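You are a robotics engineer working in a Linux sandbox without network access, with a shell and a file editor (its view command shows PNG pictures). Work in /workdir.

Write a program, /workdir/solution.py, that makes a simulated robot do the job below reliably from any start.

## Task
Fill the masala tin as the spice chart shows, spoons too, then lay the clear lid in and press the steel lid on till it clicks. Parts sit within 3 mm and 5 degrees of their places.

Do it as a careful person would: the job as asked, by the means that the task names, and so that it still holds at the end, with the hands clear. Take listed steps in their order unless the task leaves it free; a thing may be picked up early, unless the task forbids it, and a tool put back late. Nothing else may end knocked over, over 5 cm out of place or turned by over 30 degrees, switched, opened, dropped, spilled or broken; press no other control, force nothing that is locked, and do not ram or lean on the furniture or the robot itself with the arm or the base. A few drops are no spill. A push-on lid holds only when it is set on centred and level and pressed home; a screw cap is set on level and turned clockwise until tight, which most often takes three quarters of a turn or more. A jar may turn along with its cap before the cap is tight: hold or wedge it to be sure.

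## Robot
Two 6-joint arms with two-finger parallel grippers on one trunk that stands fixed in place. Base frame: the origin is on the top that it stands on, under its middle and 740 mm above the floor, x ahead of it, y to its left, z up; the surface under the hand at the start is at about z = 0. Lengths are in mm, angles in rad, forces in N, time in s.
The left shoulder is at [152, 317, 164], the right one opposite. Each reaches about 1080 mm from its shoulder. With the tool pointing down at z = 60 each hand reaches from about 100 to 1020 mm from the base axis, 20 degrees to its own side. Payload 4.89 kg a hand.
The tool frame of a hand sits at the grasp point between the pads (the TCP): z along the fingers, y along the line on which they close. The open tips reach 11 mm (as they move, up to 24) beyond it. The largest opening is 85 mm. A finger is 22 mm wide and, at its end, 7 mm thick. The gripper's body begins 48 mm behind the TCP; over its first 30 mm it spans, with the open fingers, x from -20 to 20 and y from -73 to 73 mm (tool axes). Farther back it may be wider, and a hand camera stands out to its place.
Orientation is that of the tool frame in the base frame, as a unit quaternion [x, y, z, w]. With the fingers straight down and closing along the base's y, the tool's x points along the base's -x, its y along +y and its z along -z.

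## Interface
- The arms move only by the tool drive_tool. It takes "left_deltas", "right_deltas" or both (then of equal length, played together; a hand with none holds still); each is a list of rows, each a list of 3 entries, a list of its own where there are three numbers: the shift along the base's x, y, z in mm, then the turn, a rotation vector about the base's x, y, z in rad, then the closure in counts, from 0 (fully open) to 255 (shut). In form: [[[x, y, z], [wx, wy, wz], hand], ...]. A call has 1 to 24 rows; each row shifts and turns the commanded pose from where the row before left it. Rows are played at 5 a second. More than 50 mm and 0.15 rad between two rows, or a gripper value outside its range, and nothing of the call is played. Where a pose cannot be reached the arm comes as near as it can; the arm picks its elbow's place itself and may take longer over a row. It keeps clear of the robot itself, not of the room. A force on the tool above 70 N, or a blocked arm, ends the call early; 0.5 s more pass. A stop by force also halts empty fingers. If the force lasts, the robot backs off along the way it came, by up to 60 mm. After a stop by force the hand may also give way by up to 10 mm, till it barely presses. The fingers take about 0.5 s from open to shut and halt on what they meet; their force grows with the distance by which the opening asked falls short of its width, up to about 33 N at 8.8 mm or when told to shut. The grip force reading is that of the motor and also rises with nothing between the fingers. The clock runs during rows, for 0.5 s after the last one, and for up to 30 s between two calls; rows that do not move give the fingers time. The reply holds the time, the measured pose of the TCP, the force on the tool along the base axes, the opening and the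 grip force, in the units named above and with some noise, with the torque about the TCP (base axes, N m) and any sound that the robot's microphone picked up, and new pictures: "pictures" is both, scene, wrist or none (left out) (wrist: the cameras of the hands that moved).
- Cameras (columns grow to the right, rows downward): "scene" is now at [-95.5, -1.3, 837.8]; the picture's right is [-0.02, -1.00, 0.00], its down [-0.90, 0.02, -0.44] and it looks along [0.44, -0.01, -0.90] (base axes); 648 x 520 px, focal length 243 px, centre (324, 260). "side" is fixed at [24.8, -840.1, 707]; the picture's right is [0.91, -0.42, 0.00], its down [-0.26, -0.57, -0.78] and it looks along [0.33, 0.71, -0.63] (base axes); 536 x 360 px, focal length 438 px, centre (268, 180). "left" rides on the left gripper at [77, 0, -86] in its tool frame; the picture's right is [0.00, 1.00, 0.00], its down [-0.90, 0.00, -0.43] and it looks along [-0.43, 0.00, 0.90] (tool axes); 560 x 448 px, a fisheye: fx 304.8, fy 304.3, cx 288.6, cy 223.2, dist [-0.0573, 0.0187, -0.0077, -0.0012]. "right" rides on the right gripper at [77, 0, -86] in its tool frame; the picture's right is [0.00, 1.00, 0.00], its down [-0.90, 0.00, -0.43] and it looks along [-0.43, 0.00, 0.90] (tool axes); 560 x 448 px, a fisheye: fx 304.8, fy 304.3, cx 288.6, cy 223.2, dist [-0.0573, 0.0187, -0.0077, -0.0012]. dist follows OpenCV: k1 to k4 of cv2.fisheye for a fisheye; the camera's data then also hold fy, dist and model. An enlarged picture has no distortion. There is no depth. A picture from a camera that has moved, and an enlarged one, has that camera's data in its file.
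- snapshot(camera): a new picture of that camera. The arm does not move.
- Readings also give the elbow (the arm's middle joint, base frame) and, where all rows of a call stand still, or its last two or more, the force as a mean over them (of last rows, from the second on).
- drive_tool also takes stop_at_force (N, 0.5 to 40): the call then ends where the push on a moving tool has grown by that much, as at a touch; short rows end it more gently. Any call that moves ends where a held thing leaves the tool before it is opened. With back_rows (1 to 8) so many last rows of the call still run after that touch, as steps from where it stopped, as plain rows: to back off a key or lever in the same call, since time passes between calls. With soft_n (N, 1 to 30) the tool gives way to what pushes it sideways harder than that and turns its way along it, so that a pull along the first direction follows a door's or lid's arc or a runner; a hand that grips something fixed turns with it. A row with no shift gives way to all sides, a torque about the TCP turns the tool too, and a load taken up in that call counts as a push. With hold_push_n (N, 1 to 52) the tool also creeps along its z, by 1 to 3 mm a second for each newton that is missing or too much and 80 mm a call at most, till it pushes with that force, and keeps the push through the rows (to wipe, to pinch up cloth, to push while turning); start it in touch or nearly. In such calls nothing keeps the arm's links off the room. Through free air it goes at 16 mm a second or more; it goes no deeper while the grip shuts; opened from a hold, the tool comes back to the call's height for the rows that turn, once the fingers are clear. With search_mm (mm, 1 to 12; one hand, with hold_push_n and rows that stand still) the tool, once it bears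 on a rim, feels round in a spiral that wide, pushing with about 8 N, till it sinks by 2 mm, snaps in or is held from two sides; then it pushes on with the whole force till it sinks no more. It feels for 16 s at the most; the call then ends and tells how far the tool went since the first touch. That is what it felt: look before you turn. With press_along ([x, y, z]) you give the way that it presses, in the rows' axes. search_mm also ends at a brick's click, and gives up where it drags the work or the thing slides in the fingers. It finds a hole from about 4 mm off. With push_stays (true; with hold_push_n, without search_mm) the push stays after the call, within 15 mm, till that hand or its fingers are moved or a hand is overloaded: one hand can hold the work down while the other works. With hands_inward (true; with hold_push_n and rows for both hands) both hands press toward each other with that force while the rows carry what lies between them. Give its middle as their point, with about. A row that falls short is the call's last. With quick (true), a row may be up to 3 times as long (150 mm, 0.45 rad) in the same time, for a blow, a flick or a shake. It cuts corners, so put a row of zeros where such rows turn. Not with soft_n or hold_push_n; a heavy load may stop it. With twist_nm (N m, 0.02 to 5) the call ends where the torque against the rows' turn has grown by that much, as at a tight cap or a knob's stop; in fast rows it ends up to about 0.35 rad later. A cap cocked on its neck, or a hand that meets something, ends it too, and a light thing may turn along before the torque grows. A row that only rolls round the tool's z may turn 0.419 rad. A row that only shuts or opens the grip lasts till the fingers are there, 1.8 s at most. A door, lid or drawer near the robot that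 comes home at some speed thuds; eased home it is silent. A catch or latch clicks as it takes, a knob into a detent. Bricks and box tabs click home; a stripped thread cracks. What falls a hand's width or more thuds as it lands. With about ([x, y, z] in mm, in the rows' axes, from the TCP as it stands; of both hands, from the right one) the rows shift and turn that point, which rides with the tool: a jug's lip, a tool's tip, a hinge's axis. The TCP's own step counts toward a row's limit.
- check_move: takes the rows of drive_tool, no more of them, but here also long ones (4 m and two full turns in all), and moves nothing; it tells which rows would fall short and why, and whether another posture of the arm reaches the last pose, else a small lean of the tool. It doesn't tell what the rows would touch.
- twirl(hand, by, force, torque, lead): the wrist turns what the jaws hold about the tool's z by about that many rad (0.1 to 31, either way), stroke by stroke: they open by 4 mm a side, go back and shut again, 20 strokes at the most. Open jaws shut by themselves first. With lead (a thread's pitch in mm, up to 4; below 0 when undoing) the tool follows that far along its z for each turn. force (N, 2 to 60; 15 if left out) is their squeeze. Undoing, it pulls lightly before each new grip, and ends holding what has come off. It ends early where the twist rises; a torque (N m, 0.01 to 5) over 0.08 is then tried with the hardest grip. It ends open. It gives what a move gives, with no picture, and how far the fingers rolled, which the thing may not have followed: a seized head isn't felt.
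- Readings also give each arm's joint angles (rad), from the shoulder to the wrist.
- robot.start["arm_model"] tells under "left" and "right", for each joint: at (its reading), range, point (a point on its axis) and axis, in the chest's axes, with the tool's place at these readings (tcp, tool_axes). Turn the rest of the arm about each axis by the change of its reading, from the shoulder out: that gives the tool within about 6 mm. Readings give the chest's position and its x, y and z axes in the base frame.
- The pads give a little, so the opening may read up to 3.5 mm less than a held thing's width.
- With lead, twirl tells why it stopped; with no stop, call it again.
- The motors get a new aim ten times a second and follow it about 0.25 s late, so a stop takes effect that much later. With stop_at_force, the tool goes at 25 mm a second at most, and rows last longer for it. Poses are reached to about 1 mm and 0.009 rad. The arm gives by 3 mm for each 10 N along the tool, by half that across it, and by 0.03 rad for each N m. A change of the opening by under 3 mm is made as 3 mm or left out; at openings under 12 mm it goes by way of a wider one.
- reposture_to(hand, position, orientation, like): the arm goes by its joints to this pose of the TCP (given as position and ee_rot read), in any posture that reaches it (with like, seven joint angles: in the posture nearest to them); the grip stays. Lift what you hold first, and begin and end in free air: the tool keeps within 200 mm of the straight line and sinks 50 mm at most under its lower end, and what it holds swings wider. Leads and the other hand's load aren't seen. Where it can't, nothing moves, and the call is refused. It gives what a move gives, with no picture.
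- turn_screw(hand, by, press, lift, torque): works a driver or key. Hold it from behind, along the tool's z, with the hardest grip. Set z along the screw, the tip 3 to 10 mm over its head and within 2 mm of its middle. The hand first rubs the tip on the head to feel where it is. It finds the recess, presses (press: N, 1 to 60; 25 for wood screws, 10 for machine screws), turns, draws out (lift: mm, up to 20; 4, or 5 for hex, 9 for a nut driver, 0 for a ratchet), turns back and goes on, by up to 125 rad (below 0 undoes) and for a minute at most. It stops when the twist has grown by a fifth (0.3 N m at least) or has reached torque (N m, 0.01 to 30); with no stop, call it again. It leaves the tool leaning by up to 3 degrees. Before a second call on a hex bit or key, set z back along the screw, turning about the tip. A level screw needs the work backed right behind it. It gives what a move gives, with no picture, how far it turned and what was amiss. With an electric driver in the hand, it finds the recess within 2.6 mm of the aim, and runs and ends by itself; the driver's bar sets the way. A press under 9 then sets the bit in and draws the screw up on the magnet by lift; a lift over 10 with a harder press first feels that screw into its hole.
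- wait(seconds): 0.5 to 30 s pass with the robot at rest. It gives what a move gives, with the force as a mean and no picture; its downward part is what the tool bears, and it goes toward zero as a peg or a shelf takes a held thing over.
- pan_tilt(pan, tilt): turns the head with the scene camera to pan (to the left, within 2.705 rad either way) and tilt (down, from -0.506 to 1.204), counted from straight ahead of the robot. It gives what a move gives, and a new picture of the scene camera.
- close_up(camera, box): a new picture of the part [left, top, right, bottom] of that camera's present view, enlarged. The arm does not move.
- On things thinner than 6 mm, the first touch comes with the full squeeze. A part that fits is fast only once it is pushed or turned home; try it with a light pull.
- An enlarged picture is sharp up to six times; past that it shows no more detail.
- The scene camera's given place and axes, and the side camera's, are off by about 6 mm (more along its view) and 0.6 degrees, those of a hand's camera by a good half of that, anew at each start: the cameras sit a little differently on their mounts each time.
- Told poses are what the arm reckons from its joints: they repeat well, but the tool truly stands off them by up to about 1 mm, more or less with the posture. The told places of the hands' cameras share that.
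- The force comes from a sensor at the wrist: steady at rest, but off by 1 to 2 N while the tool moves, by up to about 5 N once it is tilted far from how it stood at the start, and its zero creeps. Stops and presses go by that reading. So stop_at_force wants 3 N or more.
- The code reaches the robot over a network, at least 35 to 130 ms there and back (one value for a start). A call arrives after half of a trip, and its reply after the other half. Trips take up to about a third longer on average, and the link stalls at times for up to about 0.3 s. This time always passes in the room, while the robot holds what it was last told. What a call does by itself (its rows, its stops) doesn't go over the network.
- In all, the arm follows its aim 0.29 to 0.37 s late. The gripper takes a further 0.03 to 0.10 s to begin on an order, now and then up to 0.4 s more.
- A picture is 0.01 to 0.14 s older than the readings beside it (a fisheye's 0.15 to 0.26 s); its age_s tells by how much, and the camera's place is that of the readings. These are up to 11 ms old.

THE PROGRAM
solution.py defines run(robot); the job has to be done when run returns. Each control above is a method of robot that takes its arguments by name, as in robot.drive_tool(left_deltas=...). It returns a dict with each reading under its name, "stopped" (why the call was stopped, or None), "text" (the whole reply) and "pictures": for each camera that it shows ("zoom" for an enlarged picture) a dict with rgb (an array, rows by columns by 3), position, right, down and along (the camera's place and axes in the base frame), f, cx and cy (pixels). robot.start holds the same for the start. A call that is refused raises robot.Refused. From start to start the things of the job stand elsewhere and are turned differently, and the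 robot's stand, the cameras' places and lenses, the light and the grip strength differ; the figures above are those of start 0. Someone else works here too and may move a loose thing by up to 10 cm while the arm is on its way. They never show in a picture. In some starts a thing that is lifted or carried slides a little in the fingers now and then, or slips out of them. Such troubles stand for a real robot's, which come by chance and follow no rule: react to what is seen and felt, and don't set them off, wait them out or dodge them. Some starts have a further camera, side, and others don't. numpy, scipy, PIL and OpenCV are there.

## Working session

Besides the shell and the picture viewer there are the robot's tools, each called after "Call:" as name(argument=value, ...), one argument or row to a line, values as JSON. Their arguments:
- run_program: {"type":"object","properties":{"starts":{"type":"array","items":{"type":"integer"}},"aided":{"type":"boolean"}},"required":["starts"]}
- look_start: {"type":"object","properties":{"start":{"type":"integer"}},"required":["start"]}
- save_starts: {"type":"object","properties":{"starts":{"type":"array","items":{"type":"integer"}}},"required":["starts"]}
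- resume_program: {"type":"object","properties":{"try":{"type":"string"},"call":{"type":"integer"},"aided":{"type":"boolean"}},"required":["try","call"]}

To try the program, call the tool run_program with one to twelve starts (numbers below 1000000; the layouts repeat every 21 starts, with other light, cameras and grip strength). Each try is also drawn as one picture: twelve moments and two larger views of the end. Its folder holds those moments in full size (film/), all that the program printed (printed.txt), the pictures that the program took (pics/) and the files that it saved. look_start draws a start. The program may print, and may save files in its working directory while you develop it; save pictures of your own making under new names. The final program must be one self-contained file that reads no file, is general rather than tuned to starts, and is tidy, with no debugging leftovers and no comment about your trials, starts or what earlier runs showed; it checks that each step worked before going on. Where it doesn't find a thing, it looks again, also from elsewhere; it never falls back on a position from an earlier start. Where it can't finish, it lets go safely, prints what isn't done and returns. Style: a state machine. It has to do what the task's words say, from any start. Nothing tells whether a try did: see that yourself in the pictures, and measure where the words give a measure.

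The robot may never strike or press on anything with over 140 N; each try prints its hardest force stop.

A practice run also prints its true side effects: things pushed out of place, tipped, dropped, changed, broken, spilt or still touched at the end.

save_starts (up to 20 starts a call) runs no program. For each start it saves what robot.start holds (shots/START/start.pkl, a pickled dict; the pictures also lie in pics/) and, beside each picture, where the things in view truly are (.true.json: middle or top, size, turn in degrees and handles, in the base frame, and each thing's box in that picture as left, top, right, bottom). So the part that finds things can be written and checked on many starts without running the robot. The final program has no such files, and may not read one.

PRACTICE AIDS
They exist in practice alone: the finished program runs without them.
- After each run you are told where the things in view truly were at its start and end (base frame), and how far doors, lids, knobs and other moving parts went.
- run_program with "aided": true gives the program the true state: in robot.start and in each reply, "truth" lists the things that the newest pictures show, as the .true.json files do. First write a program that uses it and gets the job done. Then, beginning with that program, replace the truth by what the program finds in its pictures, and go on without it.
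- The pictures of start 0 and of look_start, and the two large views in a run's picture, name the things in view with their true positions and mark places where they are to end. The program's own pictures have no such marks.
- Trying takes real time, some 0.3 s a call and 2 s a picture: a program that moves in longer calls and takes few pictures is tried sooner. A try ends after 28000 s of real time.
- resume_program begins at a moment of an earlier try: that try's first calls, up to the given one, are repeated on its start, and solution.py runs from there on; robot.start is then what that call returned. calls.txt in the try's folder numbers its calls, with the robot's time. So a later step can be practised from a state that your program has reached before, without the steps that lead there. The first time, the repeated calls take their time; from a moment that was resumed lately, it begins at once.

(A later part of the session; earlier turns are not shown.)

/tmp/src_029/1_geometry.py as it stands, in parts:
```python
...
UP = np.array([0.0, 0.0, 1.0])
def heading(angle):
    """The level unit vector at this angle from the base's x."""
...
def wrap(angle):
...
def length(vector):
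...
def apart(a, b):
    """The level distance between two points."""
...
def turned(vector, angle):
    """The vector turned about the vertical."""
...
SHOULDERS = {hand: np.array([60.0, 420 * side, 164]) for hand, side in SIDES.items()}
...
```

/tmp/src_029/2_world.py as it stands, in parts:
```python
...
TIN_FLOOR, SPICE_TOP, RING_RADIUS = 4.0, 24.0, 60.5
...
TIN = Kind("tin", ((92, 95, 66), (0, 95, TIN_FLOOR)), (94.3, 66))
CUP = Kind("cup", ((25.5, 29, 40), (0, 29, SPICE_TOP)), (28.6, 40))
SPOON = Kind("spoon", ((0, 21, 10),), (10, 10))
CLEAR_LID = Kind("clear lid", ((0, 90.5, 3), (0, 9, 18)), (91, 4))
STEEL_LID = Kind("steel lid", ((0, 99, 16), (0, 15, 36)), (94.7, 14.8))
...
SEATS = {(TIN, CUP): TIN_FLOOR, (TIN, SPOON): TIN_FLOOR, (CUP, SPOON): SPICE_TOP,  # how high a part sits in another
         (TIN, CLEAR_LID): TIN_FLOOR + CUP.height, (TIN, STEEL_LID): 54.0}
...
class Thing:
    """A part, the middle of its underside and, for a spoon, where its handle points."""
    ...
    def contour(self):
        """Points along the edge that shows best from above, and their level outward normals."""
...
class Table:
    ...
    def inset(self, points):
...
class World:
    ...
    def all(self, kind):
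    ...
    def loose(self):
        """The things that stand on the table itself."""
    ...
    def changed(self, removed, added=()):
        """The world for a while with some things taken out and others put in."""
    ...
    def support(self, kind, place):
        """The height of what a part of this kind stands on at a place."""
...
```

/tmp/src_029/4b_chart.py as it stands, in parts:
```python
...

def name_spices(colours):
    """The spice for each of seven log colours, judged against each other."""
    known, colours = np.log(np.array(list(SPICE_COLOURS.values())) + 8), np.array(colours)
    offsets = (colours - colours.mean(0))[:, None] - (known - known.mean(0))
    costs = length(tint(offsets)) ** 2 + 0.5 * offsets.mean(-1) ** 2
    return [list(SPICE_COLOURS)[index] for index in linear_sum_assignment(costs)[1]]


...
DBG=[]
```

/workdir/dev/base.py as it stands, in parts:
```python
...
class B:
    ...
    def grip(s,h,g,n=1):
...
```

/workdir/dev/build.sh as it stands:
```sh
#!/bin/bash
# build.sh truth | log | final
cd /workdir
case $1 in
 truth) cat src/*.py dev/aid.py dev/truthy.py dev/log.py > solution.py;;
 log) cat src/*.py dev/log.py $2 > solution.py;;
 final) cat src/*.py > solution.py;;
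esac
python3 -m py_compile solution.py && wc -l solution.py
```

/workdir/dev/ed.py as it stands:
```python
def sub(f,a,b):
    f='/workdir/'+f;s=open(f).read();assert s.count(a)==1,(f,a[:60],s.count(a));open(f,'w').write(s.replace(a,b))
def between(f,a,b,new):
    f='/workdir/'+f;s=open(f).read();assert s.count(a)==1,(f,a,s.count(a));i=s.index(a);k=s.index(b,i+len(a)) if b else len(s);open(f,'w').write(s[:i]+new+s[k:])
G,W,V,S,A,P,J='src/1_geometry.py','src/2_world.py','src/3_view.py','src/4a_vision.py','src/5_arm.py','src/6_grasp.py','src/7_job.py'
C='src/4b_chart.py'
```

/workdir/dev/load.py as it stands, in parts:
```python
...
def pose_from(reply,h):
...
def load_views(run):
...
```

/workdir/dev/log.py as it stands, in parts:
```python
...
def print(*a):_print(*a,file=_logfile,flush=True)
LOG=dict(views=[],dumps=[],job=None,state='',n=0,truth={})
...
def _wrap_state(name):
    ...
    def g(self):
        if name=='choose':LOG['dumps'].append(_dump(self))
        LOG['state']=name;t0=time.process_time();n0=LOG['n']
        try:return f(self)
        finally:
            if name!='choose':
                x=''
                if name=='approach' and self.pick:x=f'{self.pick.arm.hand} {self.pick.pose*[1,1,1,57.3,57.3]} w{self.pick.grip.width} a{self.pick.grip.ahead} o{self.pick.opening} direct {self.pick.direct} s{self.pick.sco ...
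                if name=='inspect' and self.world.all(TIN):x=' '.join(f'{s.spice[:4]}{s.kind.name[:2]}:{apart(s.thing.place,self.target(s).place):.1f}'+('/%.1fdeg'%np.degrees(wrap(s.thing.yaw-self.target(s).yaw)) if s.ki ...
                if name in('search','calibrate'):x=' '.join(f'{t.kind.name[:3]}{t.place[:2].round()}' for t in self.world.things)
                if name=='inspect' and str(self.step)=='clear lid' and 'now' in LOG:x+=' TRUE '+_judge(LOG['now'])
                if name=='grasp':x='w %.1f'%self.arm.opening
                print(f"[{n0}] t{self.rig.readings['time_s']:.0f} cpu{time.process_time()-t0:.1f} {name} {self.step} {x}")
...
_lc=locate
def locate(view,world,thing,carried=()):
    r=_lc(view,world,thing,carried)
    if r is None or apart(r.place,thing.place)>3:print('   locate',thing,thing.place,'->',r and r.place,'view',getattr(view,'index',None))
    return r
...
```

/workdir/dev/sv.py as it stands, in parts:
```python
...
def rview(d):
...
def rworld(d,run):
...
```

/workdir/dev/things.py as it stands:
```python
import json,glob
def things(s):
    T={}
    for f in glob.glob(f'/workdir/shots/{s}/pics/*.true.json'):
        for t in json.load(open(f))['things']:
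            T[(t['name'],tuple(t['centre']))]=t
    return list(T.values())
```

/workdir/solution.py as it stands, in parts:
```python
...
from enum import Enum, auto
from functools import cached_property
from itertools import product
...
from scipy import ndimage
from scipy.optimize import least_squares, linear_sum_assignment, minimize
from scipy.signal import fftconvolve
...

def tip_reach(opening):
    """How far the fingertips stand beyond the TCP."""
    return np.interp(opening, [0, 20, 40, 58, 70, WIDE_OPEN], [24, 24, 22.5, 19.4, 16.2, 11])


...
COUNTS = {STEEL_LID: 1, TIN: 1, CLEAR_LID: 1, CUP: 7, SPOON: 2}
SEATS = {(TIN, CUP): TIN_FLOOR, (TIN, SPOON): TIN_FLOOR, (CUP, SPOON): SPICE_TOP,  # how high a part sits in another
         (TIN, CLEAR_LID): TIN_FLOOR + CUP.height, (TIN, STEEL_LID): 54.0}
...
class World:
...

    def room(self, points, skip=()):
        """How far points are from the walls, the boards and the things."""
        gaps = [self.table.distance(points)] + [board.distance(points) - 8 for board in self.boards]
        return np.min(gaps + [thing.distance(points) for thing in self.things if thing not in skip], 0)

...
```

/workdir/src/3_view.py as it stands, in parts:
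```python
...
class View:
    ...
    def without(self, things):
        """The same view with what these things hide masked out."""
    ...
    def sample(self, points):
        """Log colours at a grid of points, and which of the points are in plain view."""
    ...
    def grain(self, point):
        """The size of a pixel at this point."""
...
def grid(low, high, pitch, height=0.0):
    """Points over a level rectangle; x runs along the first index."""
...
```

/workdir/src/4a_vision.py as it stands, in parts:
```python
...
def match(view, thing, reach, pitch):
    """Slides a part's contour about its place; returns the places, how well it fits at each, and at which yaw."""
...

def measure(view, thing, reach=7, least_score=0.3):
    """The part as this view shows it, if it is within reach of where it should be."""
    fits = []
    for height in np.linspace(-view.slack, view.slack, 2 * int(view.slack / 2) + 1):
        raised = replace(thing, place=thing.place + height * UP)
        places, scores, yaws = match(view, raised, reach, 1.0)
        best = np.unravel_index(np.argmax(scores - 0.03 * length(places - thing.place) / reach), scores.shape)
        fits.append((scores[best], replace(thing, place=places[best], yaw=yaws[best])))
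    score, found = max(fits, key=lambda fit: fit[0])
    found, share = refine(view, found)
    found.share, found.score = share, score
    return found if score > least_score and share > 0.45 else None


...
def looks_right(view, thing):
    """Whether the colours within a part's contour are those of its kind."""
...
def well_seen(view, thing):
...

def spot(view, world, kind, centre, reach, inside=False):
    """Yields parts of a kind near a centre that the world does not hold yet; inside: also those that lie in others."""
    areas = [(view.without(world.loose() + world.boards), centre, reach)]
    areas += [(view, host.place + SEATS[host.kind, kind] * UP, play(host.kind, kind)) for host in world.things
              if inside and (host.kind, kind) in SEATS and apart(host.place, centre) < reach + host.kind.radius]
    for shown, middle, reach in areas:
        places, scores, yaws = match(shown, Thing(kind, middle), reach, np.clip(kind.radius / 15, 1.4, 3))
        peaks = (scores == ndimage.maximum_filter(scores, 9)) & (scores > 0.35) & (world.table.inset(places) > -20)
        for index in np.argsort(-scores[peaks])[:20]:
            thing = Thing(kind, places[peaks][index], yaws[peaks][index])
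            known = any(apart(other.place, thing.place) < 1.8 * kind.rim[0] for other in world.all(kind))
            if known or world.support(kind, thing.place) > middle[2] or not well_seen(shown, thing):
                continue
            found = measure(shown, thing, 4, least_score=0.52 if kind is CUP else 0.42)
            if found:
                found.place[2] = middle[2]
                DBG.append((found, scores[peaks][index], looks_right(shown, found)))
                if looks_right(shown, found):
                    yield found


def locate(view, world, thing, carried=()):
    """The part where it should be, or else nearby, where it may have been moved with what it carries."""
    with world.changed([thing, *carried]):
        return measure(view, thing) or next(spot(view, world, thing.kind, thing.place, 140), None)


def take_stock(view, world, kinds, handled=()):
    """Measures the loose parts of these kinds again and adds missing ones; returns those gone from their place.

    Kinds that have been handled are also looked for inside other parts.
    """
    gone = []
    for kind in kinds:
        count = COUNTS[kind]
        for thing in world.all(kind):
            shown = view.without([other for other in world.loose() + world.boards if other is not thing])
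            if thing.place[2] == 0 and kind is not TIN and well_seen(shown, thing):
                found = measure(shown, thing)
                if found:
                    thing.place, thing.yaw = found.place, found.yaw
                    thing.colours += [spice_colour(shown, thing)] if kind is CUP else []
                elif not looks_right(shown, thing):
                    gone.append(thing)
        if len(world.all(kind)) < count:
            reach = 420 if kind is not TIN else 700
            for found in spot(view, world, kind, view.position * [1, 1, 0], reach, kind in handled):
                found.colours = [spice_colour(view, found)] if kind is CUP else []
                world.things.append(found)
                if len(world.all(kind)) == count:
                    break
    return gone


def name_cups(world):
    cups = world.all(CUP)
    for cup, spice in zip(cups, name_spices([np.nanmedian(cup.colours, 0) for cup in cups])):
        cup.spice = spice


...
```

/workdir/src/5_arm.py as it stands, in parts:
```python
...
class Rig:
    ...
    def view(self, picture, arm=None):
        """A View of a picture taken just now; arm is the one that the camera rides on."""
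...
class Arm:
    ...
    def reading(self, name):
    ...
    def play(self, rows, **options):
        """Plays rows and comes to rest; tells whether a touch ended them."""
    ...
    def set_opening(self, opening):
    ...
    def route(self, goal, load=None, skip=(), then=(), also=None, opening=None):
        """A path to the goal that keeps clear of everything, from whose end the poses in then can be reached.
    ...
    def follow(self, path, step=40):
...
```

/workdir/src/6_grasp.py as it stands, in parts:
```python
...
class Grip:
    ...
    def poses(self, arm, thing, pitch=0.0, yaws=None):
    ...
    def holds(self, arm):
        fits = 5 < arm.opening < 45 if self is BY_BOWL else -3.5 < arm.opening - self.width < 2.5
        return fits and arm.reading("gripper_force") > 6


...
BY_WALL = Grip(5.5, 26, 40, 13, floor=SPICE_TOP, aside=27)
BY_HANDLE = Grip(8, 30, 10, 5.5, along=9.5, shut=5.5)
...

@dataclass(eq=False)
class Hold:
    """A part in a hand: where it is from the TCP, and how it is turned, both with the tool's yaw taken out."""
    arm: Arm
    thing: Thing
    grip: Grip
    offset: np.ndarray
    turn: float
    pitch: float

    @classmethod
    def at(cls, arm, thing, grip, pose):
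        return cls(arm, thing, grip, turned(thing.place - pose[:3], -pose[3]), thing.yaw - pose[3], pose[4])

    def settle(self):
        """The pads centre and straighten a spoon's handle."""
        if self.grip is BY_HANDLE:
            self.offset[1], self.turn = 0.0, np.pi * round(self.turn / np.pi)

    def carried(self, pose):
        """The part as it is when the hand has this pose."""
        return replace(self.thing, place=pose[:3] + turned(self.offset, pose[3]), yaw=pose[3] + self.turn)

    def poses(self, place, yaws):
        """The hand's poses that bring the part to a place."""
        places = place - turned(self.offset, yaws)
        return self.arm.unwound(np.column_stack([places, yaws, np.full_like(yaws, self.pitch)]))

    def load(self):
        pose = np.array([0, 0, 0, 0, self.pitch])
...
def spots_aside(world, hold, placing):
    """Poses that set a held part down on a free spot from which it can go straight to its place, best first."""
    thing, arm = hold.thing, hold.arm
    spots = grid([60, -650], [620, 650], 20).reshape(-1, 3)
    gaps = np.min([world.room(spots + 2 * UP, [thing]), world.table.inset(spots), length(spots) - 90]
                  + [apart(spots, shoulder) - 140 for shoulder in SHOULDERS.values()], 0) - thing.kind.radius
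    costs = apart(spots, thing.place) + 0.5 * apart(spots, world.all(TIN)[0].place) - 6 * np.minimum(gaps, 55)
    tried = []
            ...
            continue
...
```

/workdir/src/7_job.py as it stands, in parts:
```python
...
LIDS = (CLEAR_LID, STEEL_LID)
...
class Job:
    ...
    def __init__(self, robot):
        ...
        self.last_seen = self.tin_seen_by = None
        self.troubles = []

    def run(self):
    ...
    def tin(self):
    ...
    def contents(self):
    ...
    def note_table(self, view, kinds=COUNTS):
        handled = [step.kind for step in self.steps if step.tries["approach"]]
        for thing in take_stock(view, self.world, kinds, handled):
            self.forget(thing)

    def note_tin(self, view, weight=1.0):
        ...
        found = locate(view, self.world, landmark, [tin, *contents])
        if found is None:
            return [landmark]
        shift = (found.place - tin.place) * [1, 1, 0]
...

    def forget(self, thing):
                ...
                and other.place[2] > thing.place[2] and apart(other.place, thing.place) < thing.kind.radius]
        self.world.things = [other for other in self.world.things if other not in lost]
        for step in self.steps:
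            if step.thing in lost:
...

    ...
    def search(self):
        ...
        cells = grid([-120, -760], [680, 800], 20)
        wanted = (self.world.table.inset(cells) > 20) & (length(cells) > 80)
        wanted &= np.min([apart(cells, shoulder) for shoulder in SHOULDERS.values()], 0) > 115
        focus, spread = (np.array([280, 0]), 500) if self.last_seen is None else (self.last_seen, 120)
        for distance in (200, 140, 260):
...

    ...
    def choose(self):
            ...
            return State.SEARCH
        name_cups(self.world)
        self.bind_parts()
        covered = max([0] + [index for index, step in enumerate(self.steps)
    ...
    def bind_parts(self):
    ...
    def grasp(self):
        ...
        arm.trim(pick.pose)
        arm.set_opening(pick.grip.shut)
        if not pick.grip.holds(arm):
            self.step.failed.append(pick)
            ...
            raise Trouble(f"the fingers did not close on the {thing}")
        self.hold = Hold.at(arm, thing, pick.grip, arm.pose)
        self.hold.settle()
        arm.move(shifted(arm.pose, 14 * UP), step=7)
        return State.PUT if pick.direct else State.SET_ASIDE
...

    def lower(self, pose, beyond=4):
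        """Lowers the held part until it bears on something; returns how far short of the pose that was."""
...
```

```bash
cd /workdir/dev && cat > t_spoon.py <<'E'
from sv import *
import collections
np.set_printoptions(suppress=True,precision=2,linewidth=200)
rows=[]
for r in sys.argv[2:]:
    for d in load_views(r):
        if not d['hand'] or d['err'] is None or d['state'] not in('search','inspect','approach') or (r=='031_start7' and d['i']>105):continue
        v=rview(d);w=rworld(d,r);T=v.true
        w.things=[t for t in T if t.kind is not SPOON]
        if any(t.kind in(CLEAR_LID,STEEL_LID) and t.place[2]>9 for t in T):continue
        DBG.clear();list(spot(v,w,SPOON,v.position*[1,1,0],420,True))
        for f,s,ok in DBG:
            true=any(t.kind is SPOON and length(t.place-f.place)<7 and abs(wrap(t.yaw-f.yaw))<.4 for t in T)
            P=f.place+10*UP+turned(grid([-30,-20],[30,20],.5).transpose(2,0,1)[...,None],f.yaw)
            rows.append(dict(run=r,i=d['i'],place=f.place,yaw=f.yaw,true=true,ok=ok,score=f.score,share=f.share,patch=v.sample(P)[0],tc=v.table_colour,grain=v.grain(f.place),others=[(t.kind.name,t.place) for t in w.things]))
pickle.dump(rows,open(sys.argv[1],'wb'))
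E
(python3 t_spoon.py /tmp/sp1.pkl 031_start{7,0,2,3} & python3 t_spoon.py /tmp/sp2.pkl 031_start{5,6,8,9}; wait) 2>&1 | tail -5
cat > t_spoon2.py <<'E'
from load import *
import collections
np.set_printoptions(suppress=True,precision=2,linewidth=200)
R=sum([pickle.load(open(f,'rb')) for f in glob.glob('/tmp/sp?.pkl')],[])
G=collections.defaultdict(list)
for r in R:G[r['place'][2],r['true'],bool(r['ok'])].append(r)
ims=[]
for k in sorted(G):
    g=G[k];print(k,len(g),*[np.percentile([r[x] for r in g],[0,5,50,95,100]) for x in('score','share')])
    if k[2] or k[1]:
        g=sorted(g,key=lambda r:(r['score']+r['share'])*(1 if k[1] else -1))[:20]
        row=[np.clip(np.exp(r['patch'])-8,0,255).astype(np.uint8)[...,::-1] for r in g];row+=[row[0]*0]*(20-len(row));im=np.hstack(row).copy();cv2.putText(im,str((float(k[0]),)+k[1:]),(2,12),0,.45,(0,255,255));ims.append(im)
cv2.imwrite('/workdir/v/t.png',np.vstack(ims))
E
python3 t_spoon2.py
```

```text
(np.float64(0.0), False, False) 22 [0.42 0.42 0.44 0.53 0.53] [0.5  0.51 0.61 0.85 0.87]
(np.float64(0.0), False, True) 6 [0.42 0.42 0.44 0.51 0.53] [0.52 0.53 0.61 0.72 0.72]
(np.float64(0.0), True, False) 1 [0.56 0.56 0.56 0.56 0.56] [0.64 0.64 0.64 0.64 0.64]
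(np.float64(0.0), True, True) 98 [0.51 0.55 0.68 0.81 0.83] [0.77 0.85 1.   1.   1.  ]
(np.float64(4.0), False, False) 51 [0.42 0.42 0.44 0.51 0.53] [0.5  0.54 0.65 0.77 0.8 ]
(np.float64(4.0), False, True) 969 [0.42 0.42 0.46 0.55 0.63] [0.46 0.54 0.67 0.78 0.91]
(np.float64(24.0), False, False) 1 [0.44 0.44 0.44 0.44 0.44] [0.57 0.57 0.57 0.57 0.57]
(np.float64(28.0), False, False) 19 [0.42 0.42 0.43 0.48 0.51] [0.45 0.52 0.64 0.73 0.84]
(np.float64(28.0), False, True) 133 [0.42 0.42 0.46 0.54 0.61] [0.45 0.52 0.65 0.74 0.89]
(np.float64(28.0), True, True) 61 [0.76 0.78 0.84 0.88 0.9 ] [0.81 0.91 1.   1.   1.  ]
```

View /workdir/v/t.png

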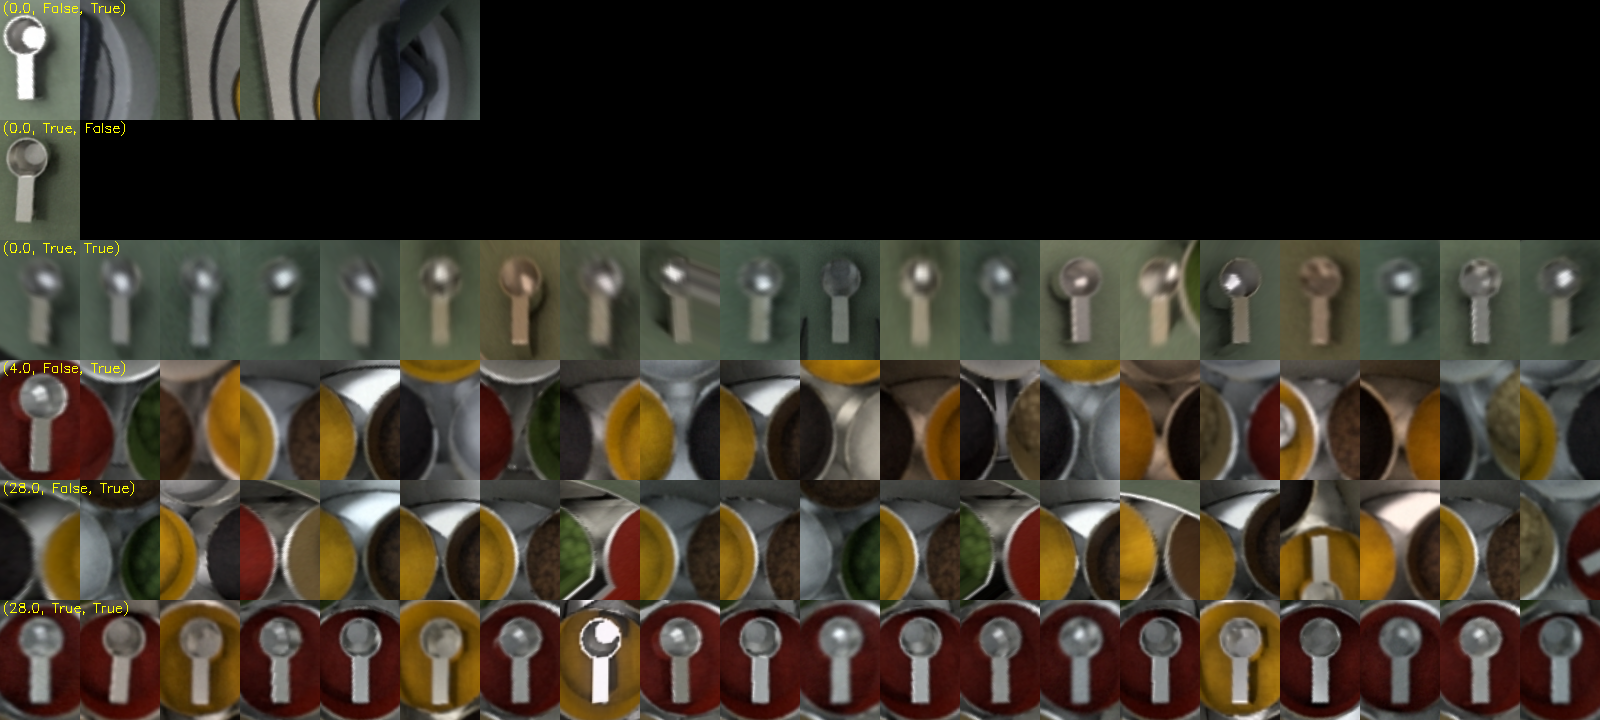

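```bash
cd /workdir/dev && cat > t_kind.py <<'E'
from sv import *
rows=[]
for r in sys.argv[2:]:
    for d in load_views(r):
        if not d['hand'] or d['err'] is None or d['state'] not in('search','inspect','approach') or (r=='031_start7' and d['i']>105):continue
        v=rview(d);w=rworld(d,r);T=v.true
        for kind in (CUP,CLEAR_LID,STEEL_LID,TIN):
            w.things=[t for t in T if t.kind is not kind and (kind is not TIN or t.place[2]==0)]
            if kind is CUP and any(t.kind in(CLEAR_LID,STEEL_LID) and t.place[2]>9 for t in T):continue
            DBG.clear();list(spot(v,w,kind,v.position*[1,1,0],420,True))
            for f,s,ok in DBG:
                true=any(t.kind is kind and length(t.place-f.place)<9 for t in T)
                R=kind.radius*1.3;P=f.place+kind.rim[1]*UP+grid([-40,-40],[40,40],1)*R/40
                rows.append(dict(kind=kind.name,run=r,i=d['i'],place=f.place,true=true,ok=ok,score=f.score,share=f.share,patch=v.sample(P)[0]))
pickle.dump(rows,open(sys.argv[1],'wb'))
E
(python3 t_kind.py /tmp/kd1.pkl 031_start{7,0,2,3} & python3 t_kind.py /tmp/kd2.pkl 031_start{5,6,8,9}; wait) 2>&1 | tail -5
sed -e "s/sp?/kd?/; s/G\[r\['place'\]\[2\],/G[r['kind']+' %d'%r['place'][2],/; s/(float(k\[0\]),)+k\[1:\]/k/" t_spoon2.py > t_kind2.py; python3 t_kind2.py
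```

```text
('clear lid 0', True, True) 35 [0.47 0.53 0.79 0.86 0.87] [0.59 0.67 0.97 1.   1.  ]
('clear lid 44', False, True) 29 [0.42 0.42 0.44 0.48 0.56] [0.45 0.46 0.48 0.56 0.75]
('clear lid 44', True, True) 14 [0.66 0.67 0.71 0.76 0.76] [0.65 0.76 0.87 0.96 0.98]
('cup 0', True, True) 248 [0.53 0.57 0.73 0.83 0.89] [0.66 0.75 0.93 1.   1.  ]
('cup 4', True, True) 643 [0.52 0.56 0.71 0.82 0.89] [0.46 0.72 0.9  0.99 1.  ]
('steel lid 0', True, True) 25 [0.7  0.72 0.83 0.91 0.92] [0.87 0.96 1.   1.   1.  ]
('steel lid 54', False, False) 15 [0.42 0.42 0.52 0.75 0.75] [0.46 0.46 0.78 0.97 0.99]
('steel lid 54', False, True) 1 [0.65 0.65 0.65 0.65 0.65] [0.93 0.93 0.93 0.93 0.93]
('steel lid 54', True, True) 7 [0.64 0.65 0.72 0.75 0.76] [0.97 0.97 0.99 1.   1.  ]
('tin 0', True, False) 3 [0.43 0.45 0.65 0.66 0.66] [0.46 0.48 0.74 0.93 0.95]
('tin 0', True, True) 155 [0.47 0.51 0.63 0.74 0.85] [0.61 0.71 0.86 1.   1.  ]
```

```bash
cd /workdir/dev && cat > x.py <<'E'
from ed import *
sub(G,'''def tip_reach(opening):''','''def from_feet(points):
    """The level distance to the feet of the mast and of the arms."""
    return np.min([apart(points, UP) - 55] + [apart(points, shoulder) - 95 for shoulder in SHOULDERS.values()], 0)


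def tip_reach(opening):''')
sub(J,'''        wanted = (self.world.table.inset(cells) > 20) & (length(cells) > 80)
        wanted &= np.min([apart(cells, shoulder) for shoulder in SHOULDERS.values()], 0) > 115
''','''        wanted = np.minimum(self.world.table.inset(cells), from_feet(cells)) > 20
''')
sub(P,'''    gaps = np.min([world.room(spots + 2 * UP, [thing]), world.table.inset(spots), length(spots) - 90]
                  + [apart(spots, shoulder) - 140 for shoulder in SHOULDERS.values()], 0) - thing.kind.radius
''','''    gaps = np.min([world.room(spots + 2 * UP, [thing]), world.table.inset(spots), from_feet(spots) - 42], 0)
    gaps -= thing.kind.radius
''')
sub(W,'''    def room(self, points, skip=()):''','''    def could_hold(self, thing):
        """Whether a part could lie there without cutting through the robot or the wall of another part."""
        points = thing.contour()[0]
        walls = [apart(points, other.place) - other.kind.rim[0] for other in self.things
                 if other.kind in (TIN, CUP) and other.place[2] + other.kind.height > thing.place[2] + 14]
        return from_feet(points).min() > -5 and not any(wall.min() < -5 and wall.max() > 3 for wall in walls)

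    def room(self, points, skip=()):''')
sub(S,"def measure(view, thing, reach=7, least_score=0.3):","def measure(view, thing, reach=7, least_score=0.3, least_share=0.45):")
sub(S,"share > 0.45 else None","share > least_share else None")
between(S,"def spot(view","def locate(",'''def spot(view, world, kind, centre, reach, inside=False):
    """Yields parts of a kind near a centre that the world does not hold yet; inside: also those in other parts."""
    score, share = {CUP: (0.52, 0.45), SPOON: (0.5, 0.8)}.get(kind, (0.42, 0.45))
    areas = [(view.without(world.loose() + world.boards), centre * [1, 1, 0], reach, score)]
    areas += [(view, host.place + SEATS[host.kind, kind] * UP, play(host.kind, kind), score if kind is CUP else 0.62)
              for host in world.things
              if inside and (host.kind, kind) in SEATS and apart(host.place, centre) < reach + host.kind.radius]
    for shown, middle, reach, score in areas:
        places, scores, yaws = match(shown, Thing(kind, middle), reach, np.clip(kind.radius / 15, 1.4, 3))
        peaks = (scores == ndimage.maximum_filter(scores, 9)) & (scores > 0.35) & (world.table.inset(places) > -20)
        for index in np.argsort(-scores[peaks])[:20]:
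            thing = Thing(kind, places[peaks][index], yaws[peaks][index])
            known = any(apart(other.place, thing.place) < 1.8 * kind.rim[0] for other in world.all(kind))
            if known or world.support(kind, thing.place) != middle[2] or not well_seen(shown, thing):
                continue
            found = measure(shown, thing, 4, score, share)
            if found and world.could_hold(found):
                found.place[2] = middle[2]
                DBG.append((found, scores[peaks][index], looks_right(shown, found)))
                if looks_right(shown, found):
                    yield found


''')
sub(S,"next(spot(view, world, thing.kind, thing.place, 140), None)","next(spot(view, world, thing.kind, thing.place, 140, thing.place[2] > 0), None)")
E
python3 x.py; grep -n "locate(" ../src/*.py
```

```text
../src/4a_vision.py:176:def locate(view, world, thing, carried=()):
../src/7_job.py:156:        found = locate(view, self.world, landmark, [tin, *contents])
../src/7_job.py:305:            found = thing if hidden(view, thing) else locate(view, self.world, thing)
```

```bash
cd /workdir/dev && cat > x.py <<'E'
from ed import *
sub(S,"centre * [1, 1, 0], reach, score)]","centre, reach, score)]")
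sub(S,"world.support(kind, thing.place) != middle[2]","world.support(kind, thing.place) > middle[2]")
sub(S,'''    with world.changed([thing, *carried]):
        return measure(view, thing) or next(spot(view, world, thing.kind, thing.place, 140, thing.place[2] > 0), None)''','''    with world.changed([thing, *carried]):
        nearby = spot(view, world, thing.kind, thing.place, 140) if carried or thing.place[2] == 0 else iter(())
        return measure(view, thing) or next(nearby, None)''')
sub(S,'''def take_stock(view, world, kinds, handled=()):''','''def take_stock(view, world, kinds, strayed=()):''')
sub(S,"Kinds that have been handled are also looked for inside other parts.","The strayed kinds are also looked for inside other parts.")
sub(S,"kind in handled","kind in strayed")
sub(J,'''        handled = [step.kind for step in self.steps if step.tries["approach"]]
        for thing in take_stock(view, self.world, kinds, handled):''','''        for thing in take_stock(view, self.world, kinds, self.strayed):''')
sub(J,'''        self.troubles = []
''','''        self.strayed = set()  # kinds of which a part has gone missing above the table
        self.troubles = []
''')
sub(J,'''        self.world.things = [other for other in self.world.things if other not in lost]
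''','''        self.strayed |= {other.kind for other in lost if other.place[2] > 0}
        self.world.things = [other for other in self.world.things if other not in lost]
''')
sub(J,'''        name_cups(self.world)
        self.bind_parts()''','''        self.strayed.clear()
        name_cups(self.world)
        self.bind_parts()''')
sub(P,"5 < arm.opening < 45","15 < arm.opening < 45")
sub(S,'''    cups = world.all(CUP)
    for cup, spice in zip(cups, name_spices([np.nanmedian(cup.colours, 0) for cup in cups])):
''','''    cups = world.all(CUP)
    weights = [min(len(cup.colours), 4) for cup in cups]
    for cup, spice in zip(cups, name_spices([np.nanmedian(cup.colours, 0) for cup in cups], weights)):
''')
sub(C,"def name_spices(colours):","def name_spices(colours, weights=1):")
sub(C,"linear_sum_assignment(costs)[1]","linear_sum_assignment((costs.T * weights).T)[1]")
sub(J,'''        arm.set_opening(pick.grip.shut)
''','''        LOG['F']=arm.reading('force')
        arm.set_opening(pick.grip.shut)
''')
sub('dev/log.py',"x='w %.1f'%self.arm.opening","x='w %.1f'%self.arm.opening+' dF '+str(self.arm.reading('force')-LOG.get('F',0))")
E
python3 x.py; grep -B3 -A12 "left the tool" ../runs/031_start8/log.txt | cut -c1-170; grep -h -A1 "put cardamom" ../runs/031*/log.txt | grep inspect | cut -c1-170;  grep -h -B2 "put cardamom" ../runs/031*/log.txt | grep lower;  grep -h "hold\|unseen\|locate\|forget" ../runs/031_start[0235689]/log.txt | cut -c1-150
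```

```text
[252] t371 cpu0.6 approach cardamom cup left [454.7  61.5  51.  -27.    0. ] w5.5 a0.0 o26 direct True s34
[260] t377 cpu0.1 grasp cardamom cup w 5.1
[264] t379 cpu0.2 put cardamom cup 
put: stopped in row 8 (left hand): the held thing left the tool; the commanded pose is now the measured one
   no hold 0.0 23.4
   forget cardamom cup [370.8  82.7  88.7]
[267] t379 cpu0.0 recover cardamom cup 
[267] t383 cpu0.2 inspect cardamom cup saltcu:0.0 mustcu:0.4 turmcu:0.6 coricu:0.6 chilcu:1.1 cumicu:0.7
[271] t385 cpu0.3 search cardamom cup tin[267.  81.] cup[249. 140.] spo[434. -36.] cup[208.  95.] cup[284.  24.] cup[327.  67.] cup[225.  37.] cup[267.  81.] ste[  46. -2
[274] t389 cpu0.4 approach cardamom cup left [428.  121.7  51.  -21.    0. ] w5.5 a0.0 o26 direct True s35
[278] t394 cpu0.1 grasp cardamom cup w 5.1
   lower short 1.1 above [0.8 0.1] xy err [0.7 0.1] F [-0.4  0.  -0.3]
   trim [0.7 0.1] -> [-0.1  0.2]
[282] t408 cpu0.3 put cardamom cup 
[291] t413 cpu0.2 inspect cardamom cup saltcu:0.4 mustcu:0.2 turmcu:0.9 coricu:0.5 chilcu:0.8 cumicu:0.4 cardcu:1.4
[296] t418 cpu0.2 approach chilli spoon left [441.  -42.7  28.5 -47.8   0. ] w8 a0.0 o30 direct True s21
[256] t374 cpu0.2 inspect cardamom cup saltcu:1.0 mustcu:0.8 turmcu:0.5 coricu:1.0 chilcu:0.6 cumicu:0.7 cardcu:1.6
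[274] t408 cpu0.4 inspect cardamom cup saltcu:0.7 mustcu:0.4 turmcu:1.2 coricu:0.2 chilcu:0.6 cumicu:0.7 cardcu:2.3
[250] t351 cpu0.4 inspect cardamom cup saltcu:1.2 mustcu:0.5 turmcu:0.3 coricu:0.2 chilcu:0.6 cumicu:0.9 cardcu:2.1
[241] t327 cpu0.4 inspect cardamom cup saltcu:0.5 mustcu:0.7 turmcu:0.6 coricu:0.9 chilcu:1.2 cumicu:0.5 cardcu:2.9
[238] t351 cpu0.4 inspect cardamom cup saltcu:0.7 mustcu:0.4 turmcu:0.3 coricu:0.6 chilcu:0.5 cumicu:0.1 cardcu:2.7
[251] t354 cpu0.4 inspect cardamom cup saltcu:1.4 mustcu:0.5 turmcu:0.9 coricu:0.4 chilcu:0.5 cumicu:0.8 cardcu:0.8
[291] t413 cpu0.2 inspect cardamom cup saltcu:0.4 mustcu:0.2 turmcu:0.9 coricu:0.5 chilcu:0.8 cumicu:0.4 cardcu:1.4
[253] t360 cpu0.4 inspect cardamom cup saltcu:0.5 mustcu:0.6 turmcu:0.3 coricu:0.4 chilcu:0.8 cumicu:1.3 cardcu:2.7
   lower short 1.3 above [0.1 0.3] xy err [0.4 0.1] F [0.5 0.5 0.2]
   lower short 1.6 above [-0.5 -0.1] xy err [-0.2 -0.2] F [ 0.  -0.4 -0.2]
   lower short 1.3 above [0.6 0.1] xy err [ 0.3 -0.4] F [ 0.4 -1.  -0.8]
   lower short 1.2 above [ 0.8 -0.1] xy err [ 0.3 -0.7] F [-0.2 -0.3  0.5]
   lower short 1.4 above [-0.1 -0.2] xy err [0.6 0.5] F [-0.5 -0.5 -0.2]
   lower short 1.1 above [-0.   0.6] xy err [0.4 0.3] F [-0.1  0.2  0. ]
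   lower short 1.1 above [0.8 0.1] xy err [0.7 0.1] F [-0.4  0.  -0.3]
   lower short 0.6 above [-0.6  0. ] xy err [-0.3  0.5] F [-0.6  1.1  1. ]
   locate tin [296.6  27.6  -0. ] -> [299.6  26.9   0. ] view None
   hold True [-2.3  1.1  0. ] w 5.1
   hold True [ 2.2 -0.   0. ] w 8.0
   hold True [4. 1. 0.] w 18.9
   locate tin [299.5  27.3   0. ] -> [296.8  28.8   0. ] view 81
   locate tin [295.8 136.2   0. ] -> [294.2 140.2   0. ] view None
   locate tin [288.2 135.7  -0. ] -> [292.6 140.5   0. ] view None
   locate turmeric cup [431.8 -80.9   0. ] -> [428.9 -82.5   0. ] view 40
   hold True [-1.9  1.2  0. ] w 5.1
   locate clear lid [325.5 418.4   0. ] -> [329.1 422.4   0. ] view 88
   locate tin [329.7 132.1   0. ] -> [330.3 136.4   0. ] view None
   locate tin [327.8 137.1  -0. ] -> [330.9 135.6   0. ] view None
   locate mustard cup [514.4 320.2   0. ] -> None view 29
   forget mustard cup [514.4 320.2   0. ]
   hold True [-1.6  1.3  0. ] w 5.2
   locate steel lid [ 141.6 -185.8    0. ] -> [ 141.  -189.9    0. ] view 85
   locate tin [285.9 -45.2  -0. ] -> [289.9 -42.9   0. ] view None
   locate mustard cup [ 95.9 -77.2   0. ] -> [144.3 -94.5   0. ] view 30
   locate chilli cup [483.6 276.6   0. ] -> [480.3 276.2   0. ] view 46
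   hold True [-2.5  1.1  0. ] w 5.2
   hold False [-6.2  0.  -0. ] w 7.9
   locate spoon [460.6 -31.3   0. ] -> [463.3 -25.2   0. ] view 69
   hold False [ 5.5 -0.7  0. ] w 18.7
   locate clear lid [320.  290.7   0. ] -> [315.  287.3   0. ] view 88
   locate tin [335.4 -84.4  -0. ] -> [330.8 -83.1   0. ] view None
   locate tin [270.4  81.8  -0. ] -> [266.8  81.2   0. ] view None
   locate tin [260.7  80.9  -0. ] -> [266.4  81.4   0. ] view None
   locate mustard cup [406.2 279.3   0. ] -> [379.5 332.4   0. ] view 29
   locate chilli cup [ 99.8 150.5   0. ] -> [107.2 151.5   0. ] view 47
   locate cardamom cup [443.5  41.    0. ] -> [442.3  37.6   0. ] view 61
   no hold 0.0 23.4
   forget cardamom cup [370.8  82.7  88.7]
   locate tin [275.7 111.8  -0. ] -> [275.6 108.2   0. ] view None
   locate tin [271.6 108.1   0. ] -> [274.9 107.8   0. ] view None
   hold True [-2.4  0.5  0. ] w 5.2
   hold True [ 4.3 -0.9  0. ] w 18.8
```

```bash
cd /workdir/dev && cat > x.py <<'E'
from sv import *
import collections
np.set_printoptions(suppress=True,precision=1,linewidth=200);R=collections.defaultdict(list)
for r in ['031_start%d'%s for s in(0,2,3,5,6,8,9)]:
    V=load_views(r);D=pickle.loads(pickle.load(open(f'/workdir/runs/{r}/dumps.pkl','rb'))[0]);pat=D['pattern']
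    for a,b in zip(V,V[1:]):
        if a['state']=='put' and b['state']=='inspect' and 'lid' not in a['step']:
            c=next(d for d in V[b['i']+1:] if d['state']!='inspect');T=rview(c).known;tin=[t for t in T if t.kind is TIN][0]
            sp,kind=a['step'].split();slot=[s[2] for s in D['steps'] if s[1]==sp][0]
            goal=tin.place+(60.5 if slot else 0)*heading(pat-(slot-1)*np.pi/3)
            t=min([t for t in T if t.kind.name==kind],key=lambda t:apart(t.place,goal));p=pose_from(a['readings'],a['hand'])
            e=turned(t.place-goal,-p[3])[:2];R[a['step']].append(e)
            if sp=='cardamom':print(r,e,'radial dir in tool',turned(goal-tin.place,-p[3])[:2]/60,[(x['tilt'],x['foot_top_z'],p[2].round(1)) for x in a['truth'] if x['name']=='cardamom cup'])
for k,e in R.items():print(k,np.mean(e,0),np.std(e,0))
E
python3 x.py
```

```text
031_start0 [0.9 1.3] radial dir in tool [-1.   0.3] [(3, [75.0, 118.0], np.float64(128.3))]
031_start2 [2. 1.] radial dir in tool [1.  0.2] [(3, [76.0, 119.0], np.float64(129.2))]
031_start3 [1.8 1.1] radial dir in tool [1.  0.2] [(3, [76.0, 119.0], np.float64(128.9))]
031_start5 [2.5 1.4] radial dir in tool [1.  0.2] [(3, [77.0, 119.0], np.float64(129.8))]
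031_start6 [2.5 0.9] radial dir in tool [1.  0.2] [(3, [76.0, 120.0], np.float64(131.0))]
031_start8 [-17.2 -58. ] radial dir in tool [0.3 1. ] [(2, [13.0, 55.0], np.float64(66.0))]
031_start8 [0.9 1.1] radial dir in tool [1.  0.3] [(3, [76.0, 119.0], np.float64(129.1))]
031_start9 [1.8 2. ] radial dir in tool [1.  0.2] [(3, [76.0, 119.0], np.float64(129.5))]
salt cup [0.1 0.2] [0.4 0.1]
mustard cup [-0. -0.] [0.3 0.3]
turmeric cup [ 0.2 -0.2] [0.4 0.2]
coriander cup [-0.1  0.1] [0.3 0.2]
chilli cup [0.6 0. ] [0.6 0.4]
cumin cup [ 0. -0.] [0.7 0.4]
cardamom cup [-0.6 -6.2] [ 6.3 19.6]
chilli spoon [-0.6  0.2] [0.5 0.9]
turmeric spoon [-0.9 -0.1] [0.9 0.6]
```

```bash
cd /workdir/dev && cat > x.py <<'E'
from ed import *
between(P,'''    """A part in a hand: where''','    def carried(self, pose):','''    """A part in a hand: where it is from the TCP, and how it is turned, both with the tool's yaw taken out."""

    def __init__(self, arm, thing, grip):
        self.arm, self.thing, self.grip = arm, thing, grip
        pose = arm.pose
        self.offset, self.turn, self.pitch = turned(thing.place - pose[:3], -pose[3]), thing.yaw - pose[3], pose[4]
        if grip is BY_HANDLE:  # the pads centre and straighten the handle
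            self.offset[1], self.turn = 0.0, np.pi * round(self.turn / np.pi)
        if grip is BY_WALL:  # the cup sags, and its foot swings toward the pads
            self.offset[1:] = 2.3 - grip.aside, self.offset[2] - 2
        self.first_offset = self.offset

    def note(self, found):
        """Takes over where a picture shows the part; returns how far it has slid since it was taken."""
        pose = self.arm.pose
        slide = turned(found.place - self.carried(pose).place, -pose[3])
        self.offset = self.offset + slide * [1, self.grip is not BY_WALL, 0]
        return length(self.offset - self.first_offset)

''')
sub(P,'''@dataclass(eq=False)
class Hold:''','class Hold:')
sub(J,'''        self.hold = Hold.at(arm, thing, pick.grip, arm.pose)
        self.hold.settle()
''','''        self.hold = Hold(arm, thing, pick.grip)
''')
between(J,'''        if found is None:
            return self.step.tries["put"] > 3''','    def lower(','''        return hold.note(found) < 4 if found else self.step.tries["put"] > 3

    def carry(self, goal, then):
        """Takes the held part to a pose, if it can without passing over other parts."""
        hold = self.hold
        loose = [thing for thing in self.world.loose() if thing not in (hold.thing, self.tin)]

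        def beside(things, poses):
            places = poses[:, :3] + turned(hold.offset, poses[:, 3])
            gaps = [apart(places, thing.place) - thing.kind.radius - hold.thing.kind.radius for thing in things]
            return np.min(gaps, 0, initial=np.inf) + 14

        for things in ([] if hold.thing.kind in LIDS else [loose + self.contents()]) + [loose, []]:
            path = self.arm.route(goal, hold.load(), [hold.thing], then, partial(beside, things))
            if path:
                self.arm.follow(path, step=22)
                return True
        return False

''')
sub(G,"from functools import cached_property","from functools import cached_property, partial")
sub(G,", minimize","")
sub(W,"(TIN, SPOON): TIN_FLOOR, ","")
E
python3 x.py && ./build.sh log
```

```text
1999 solution.py
```

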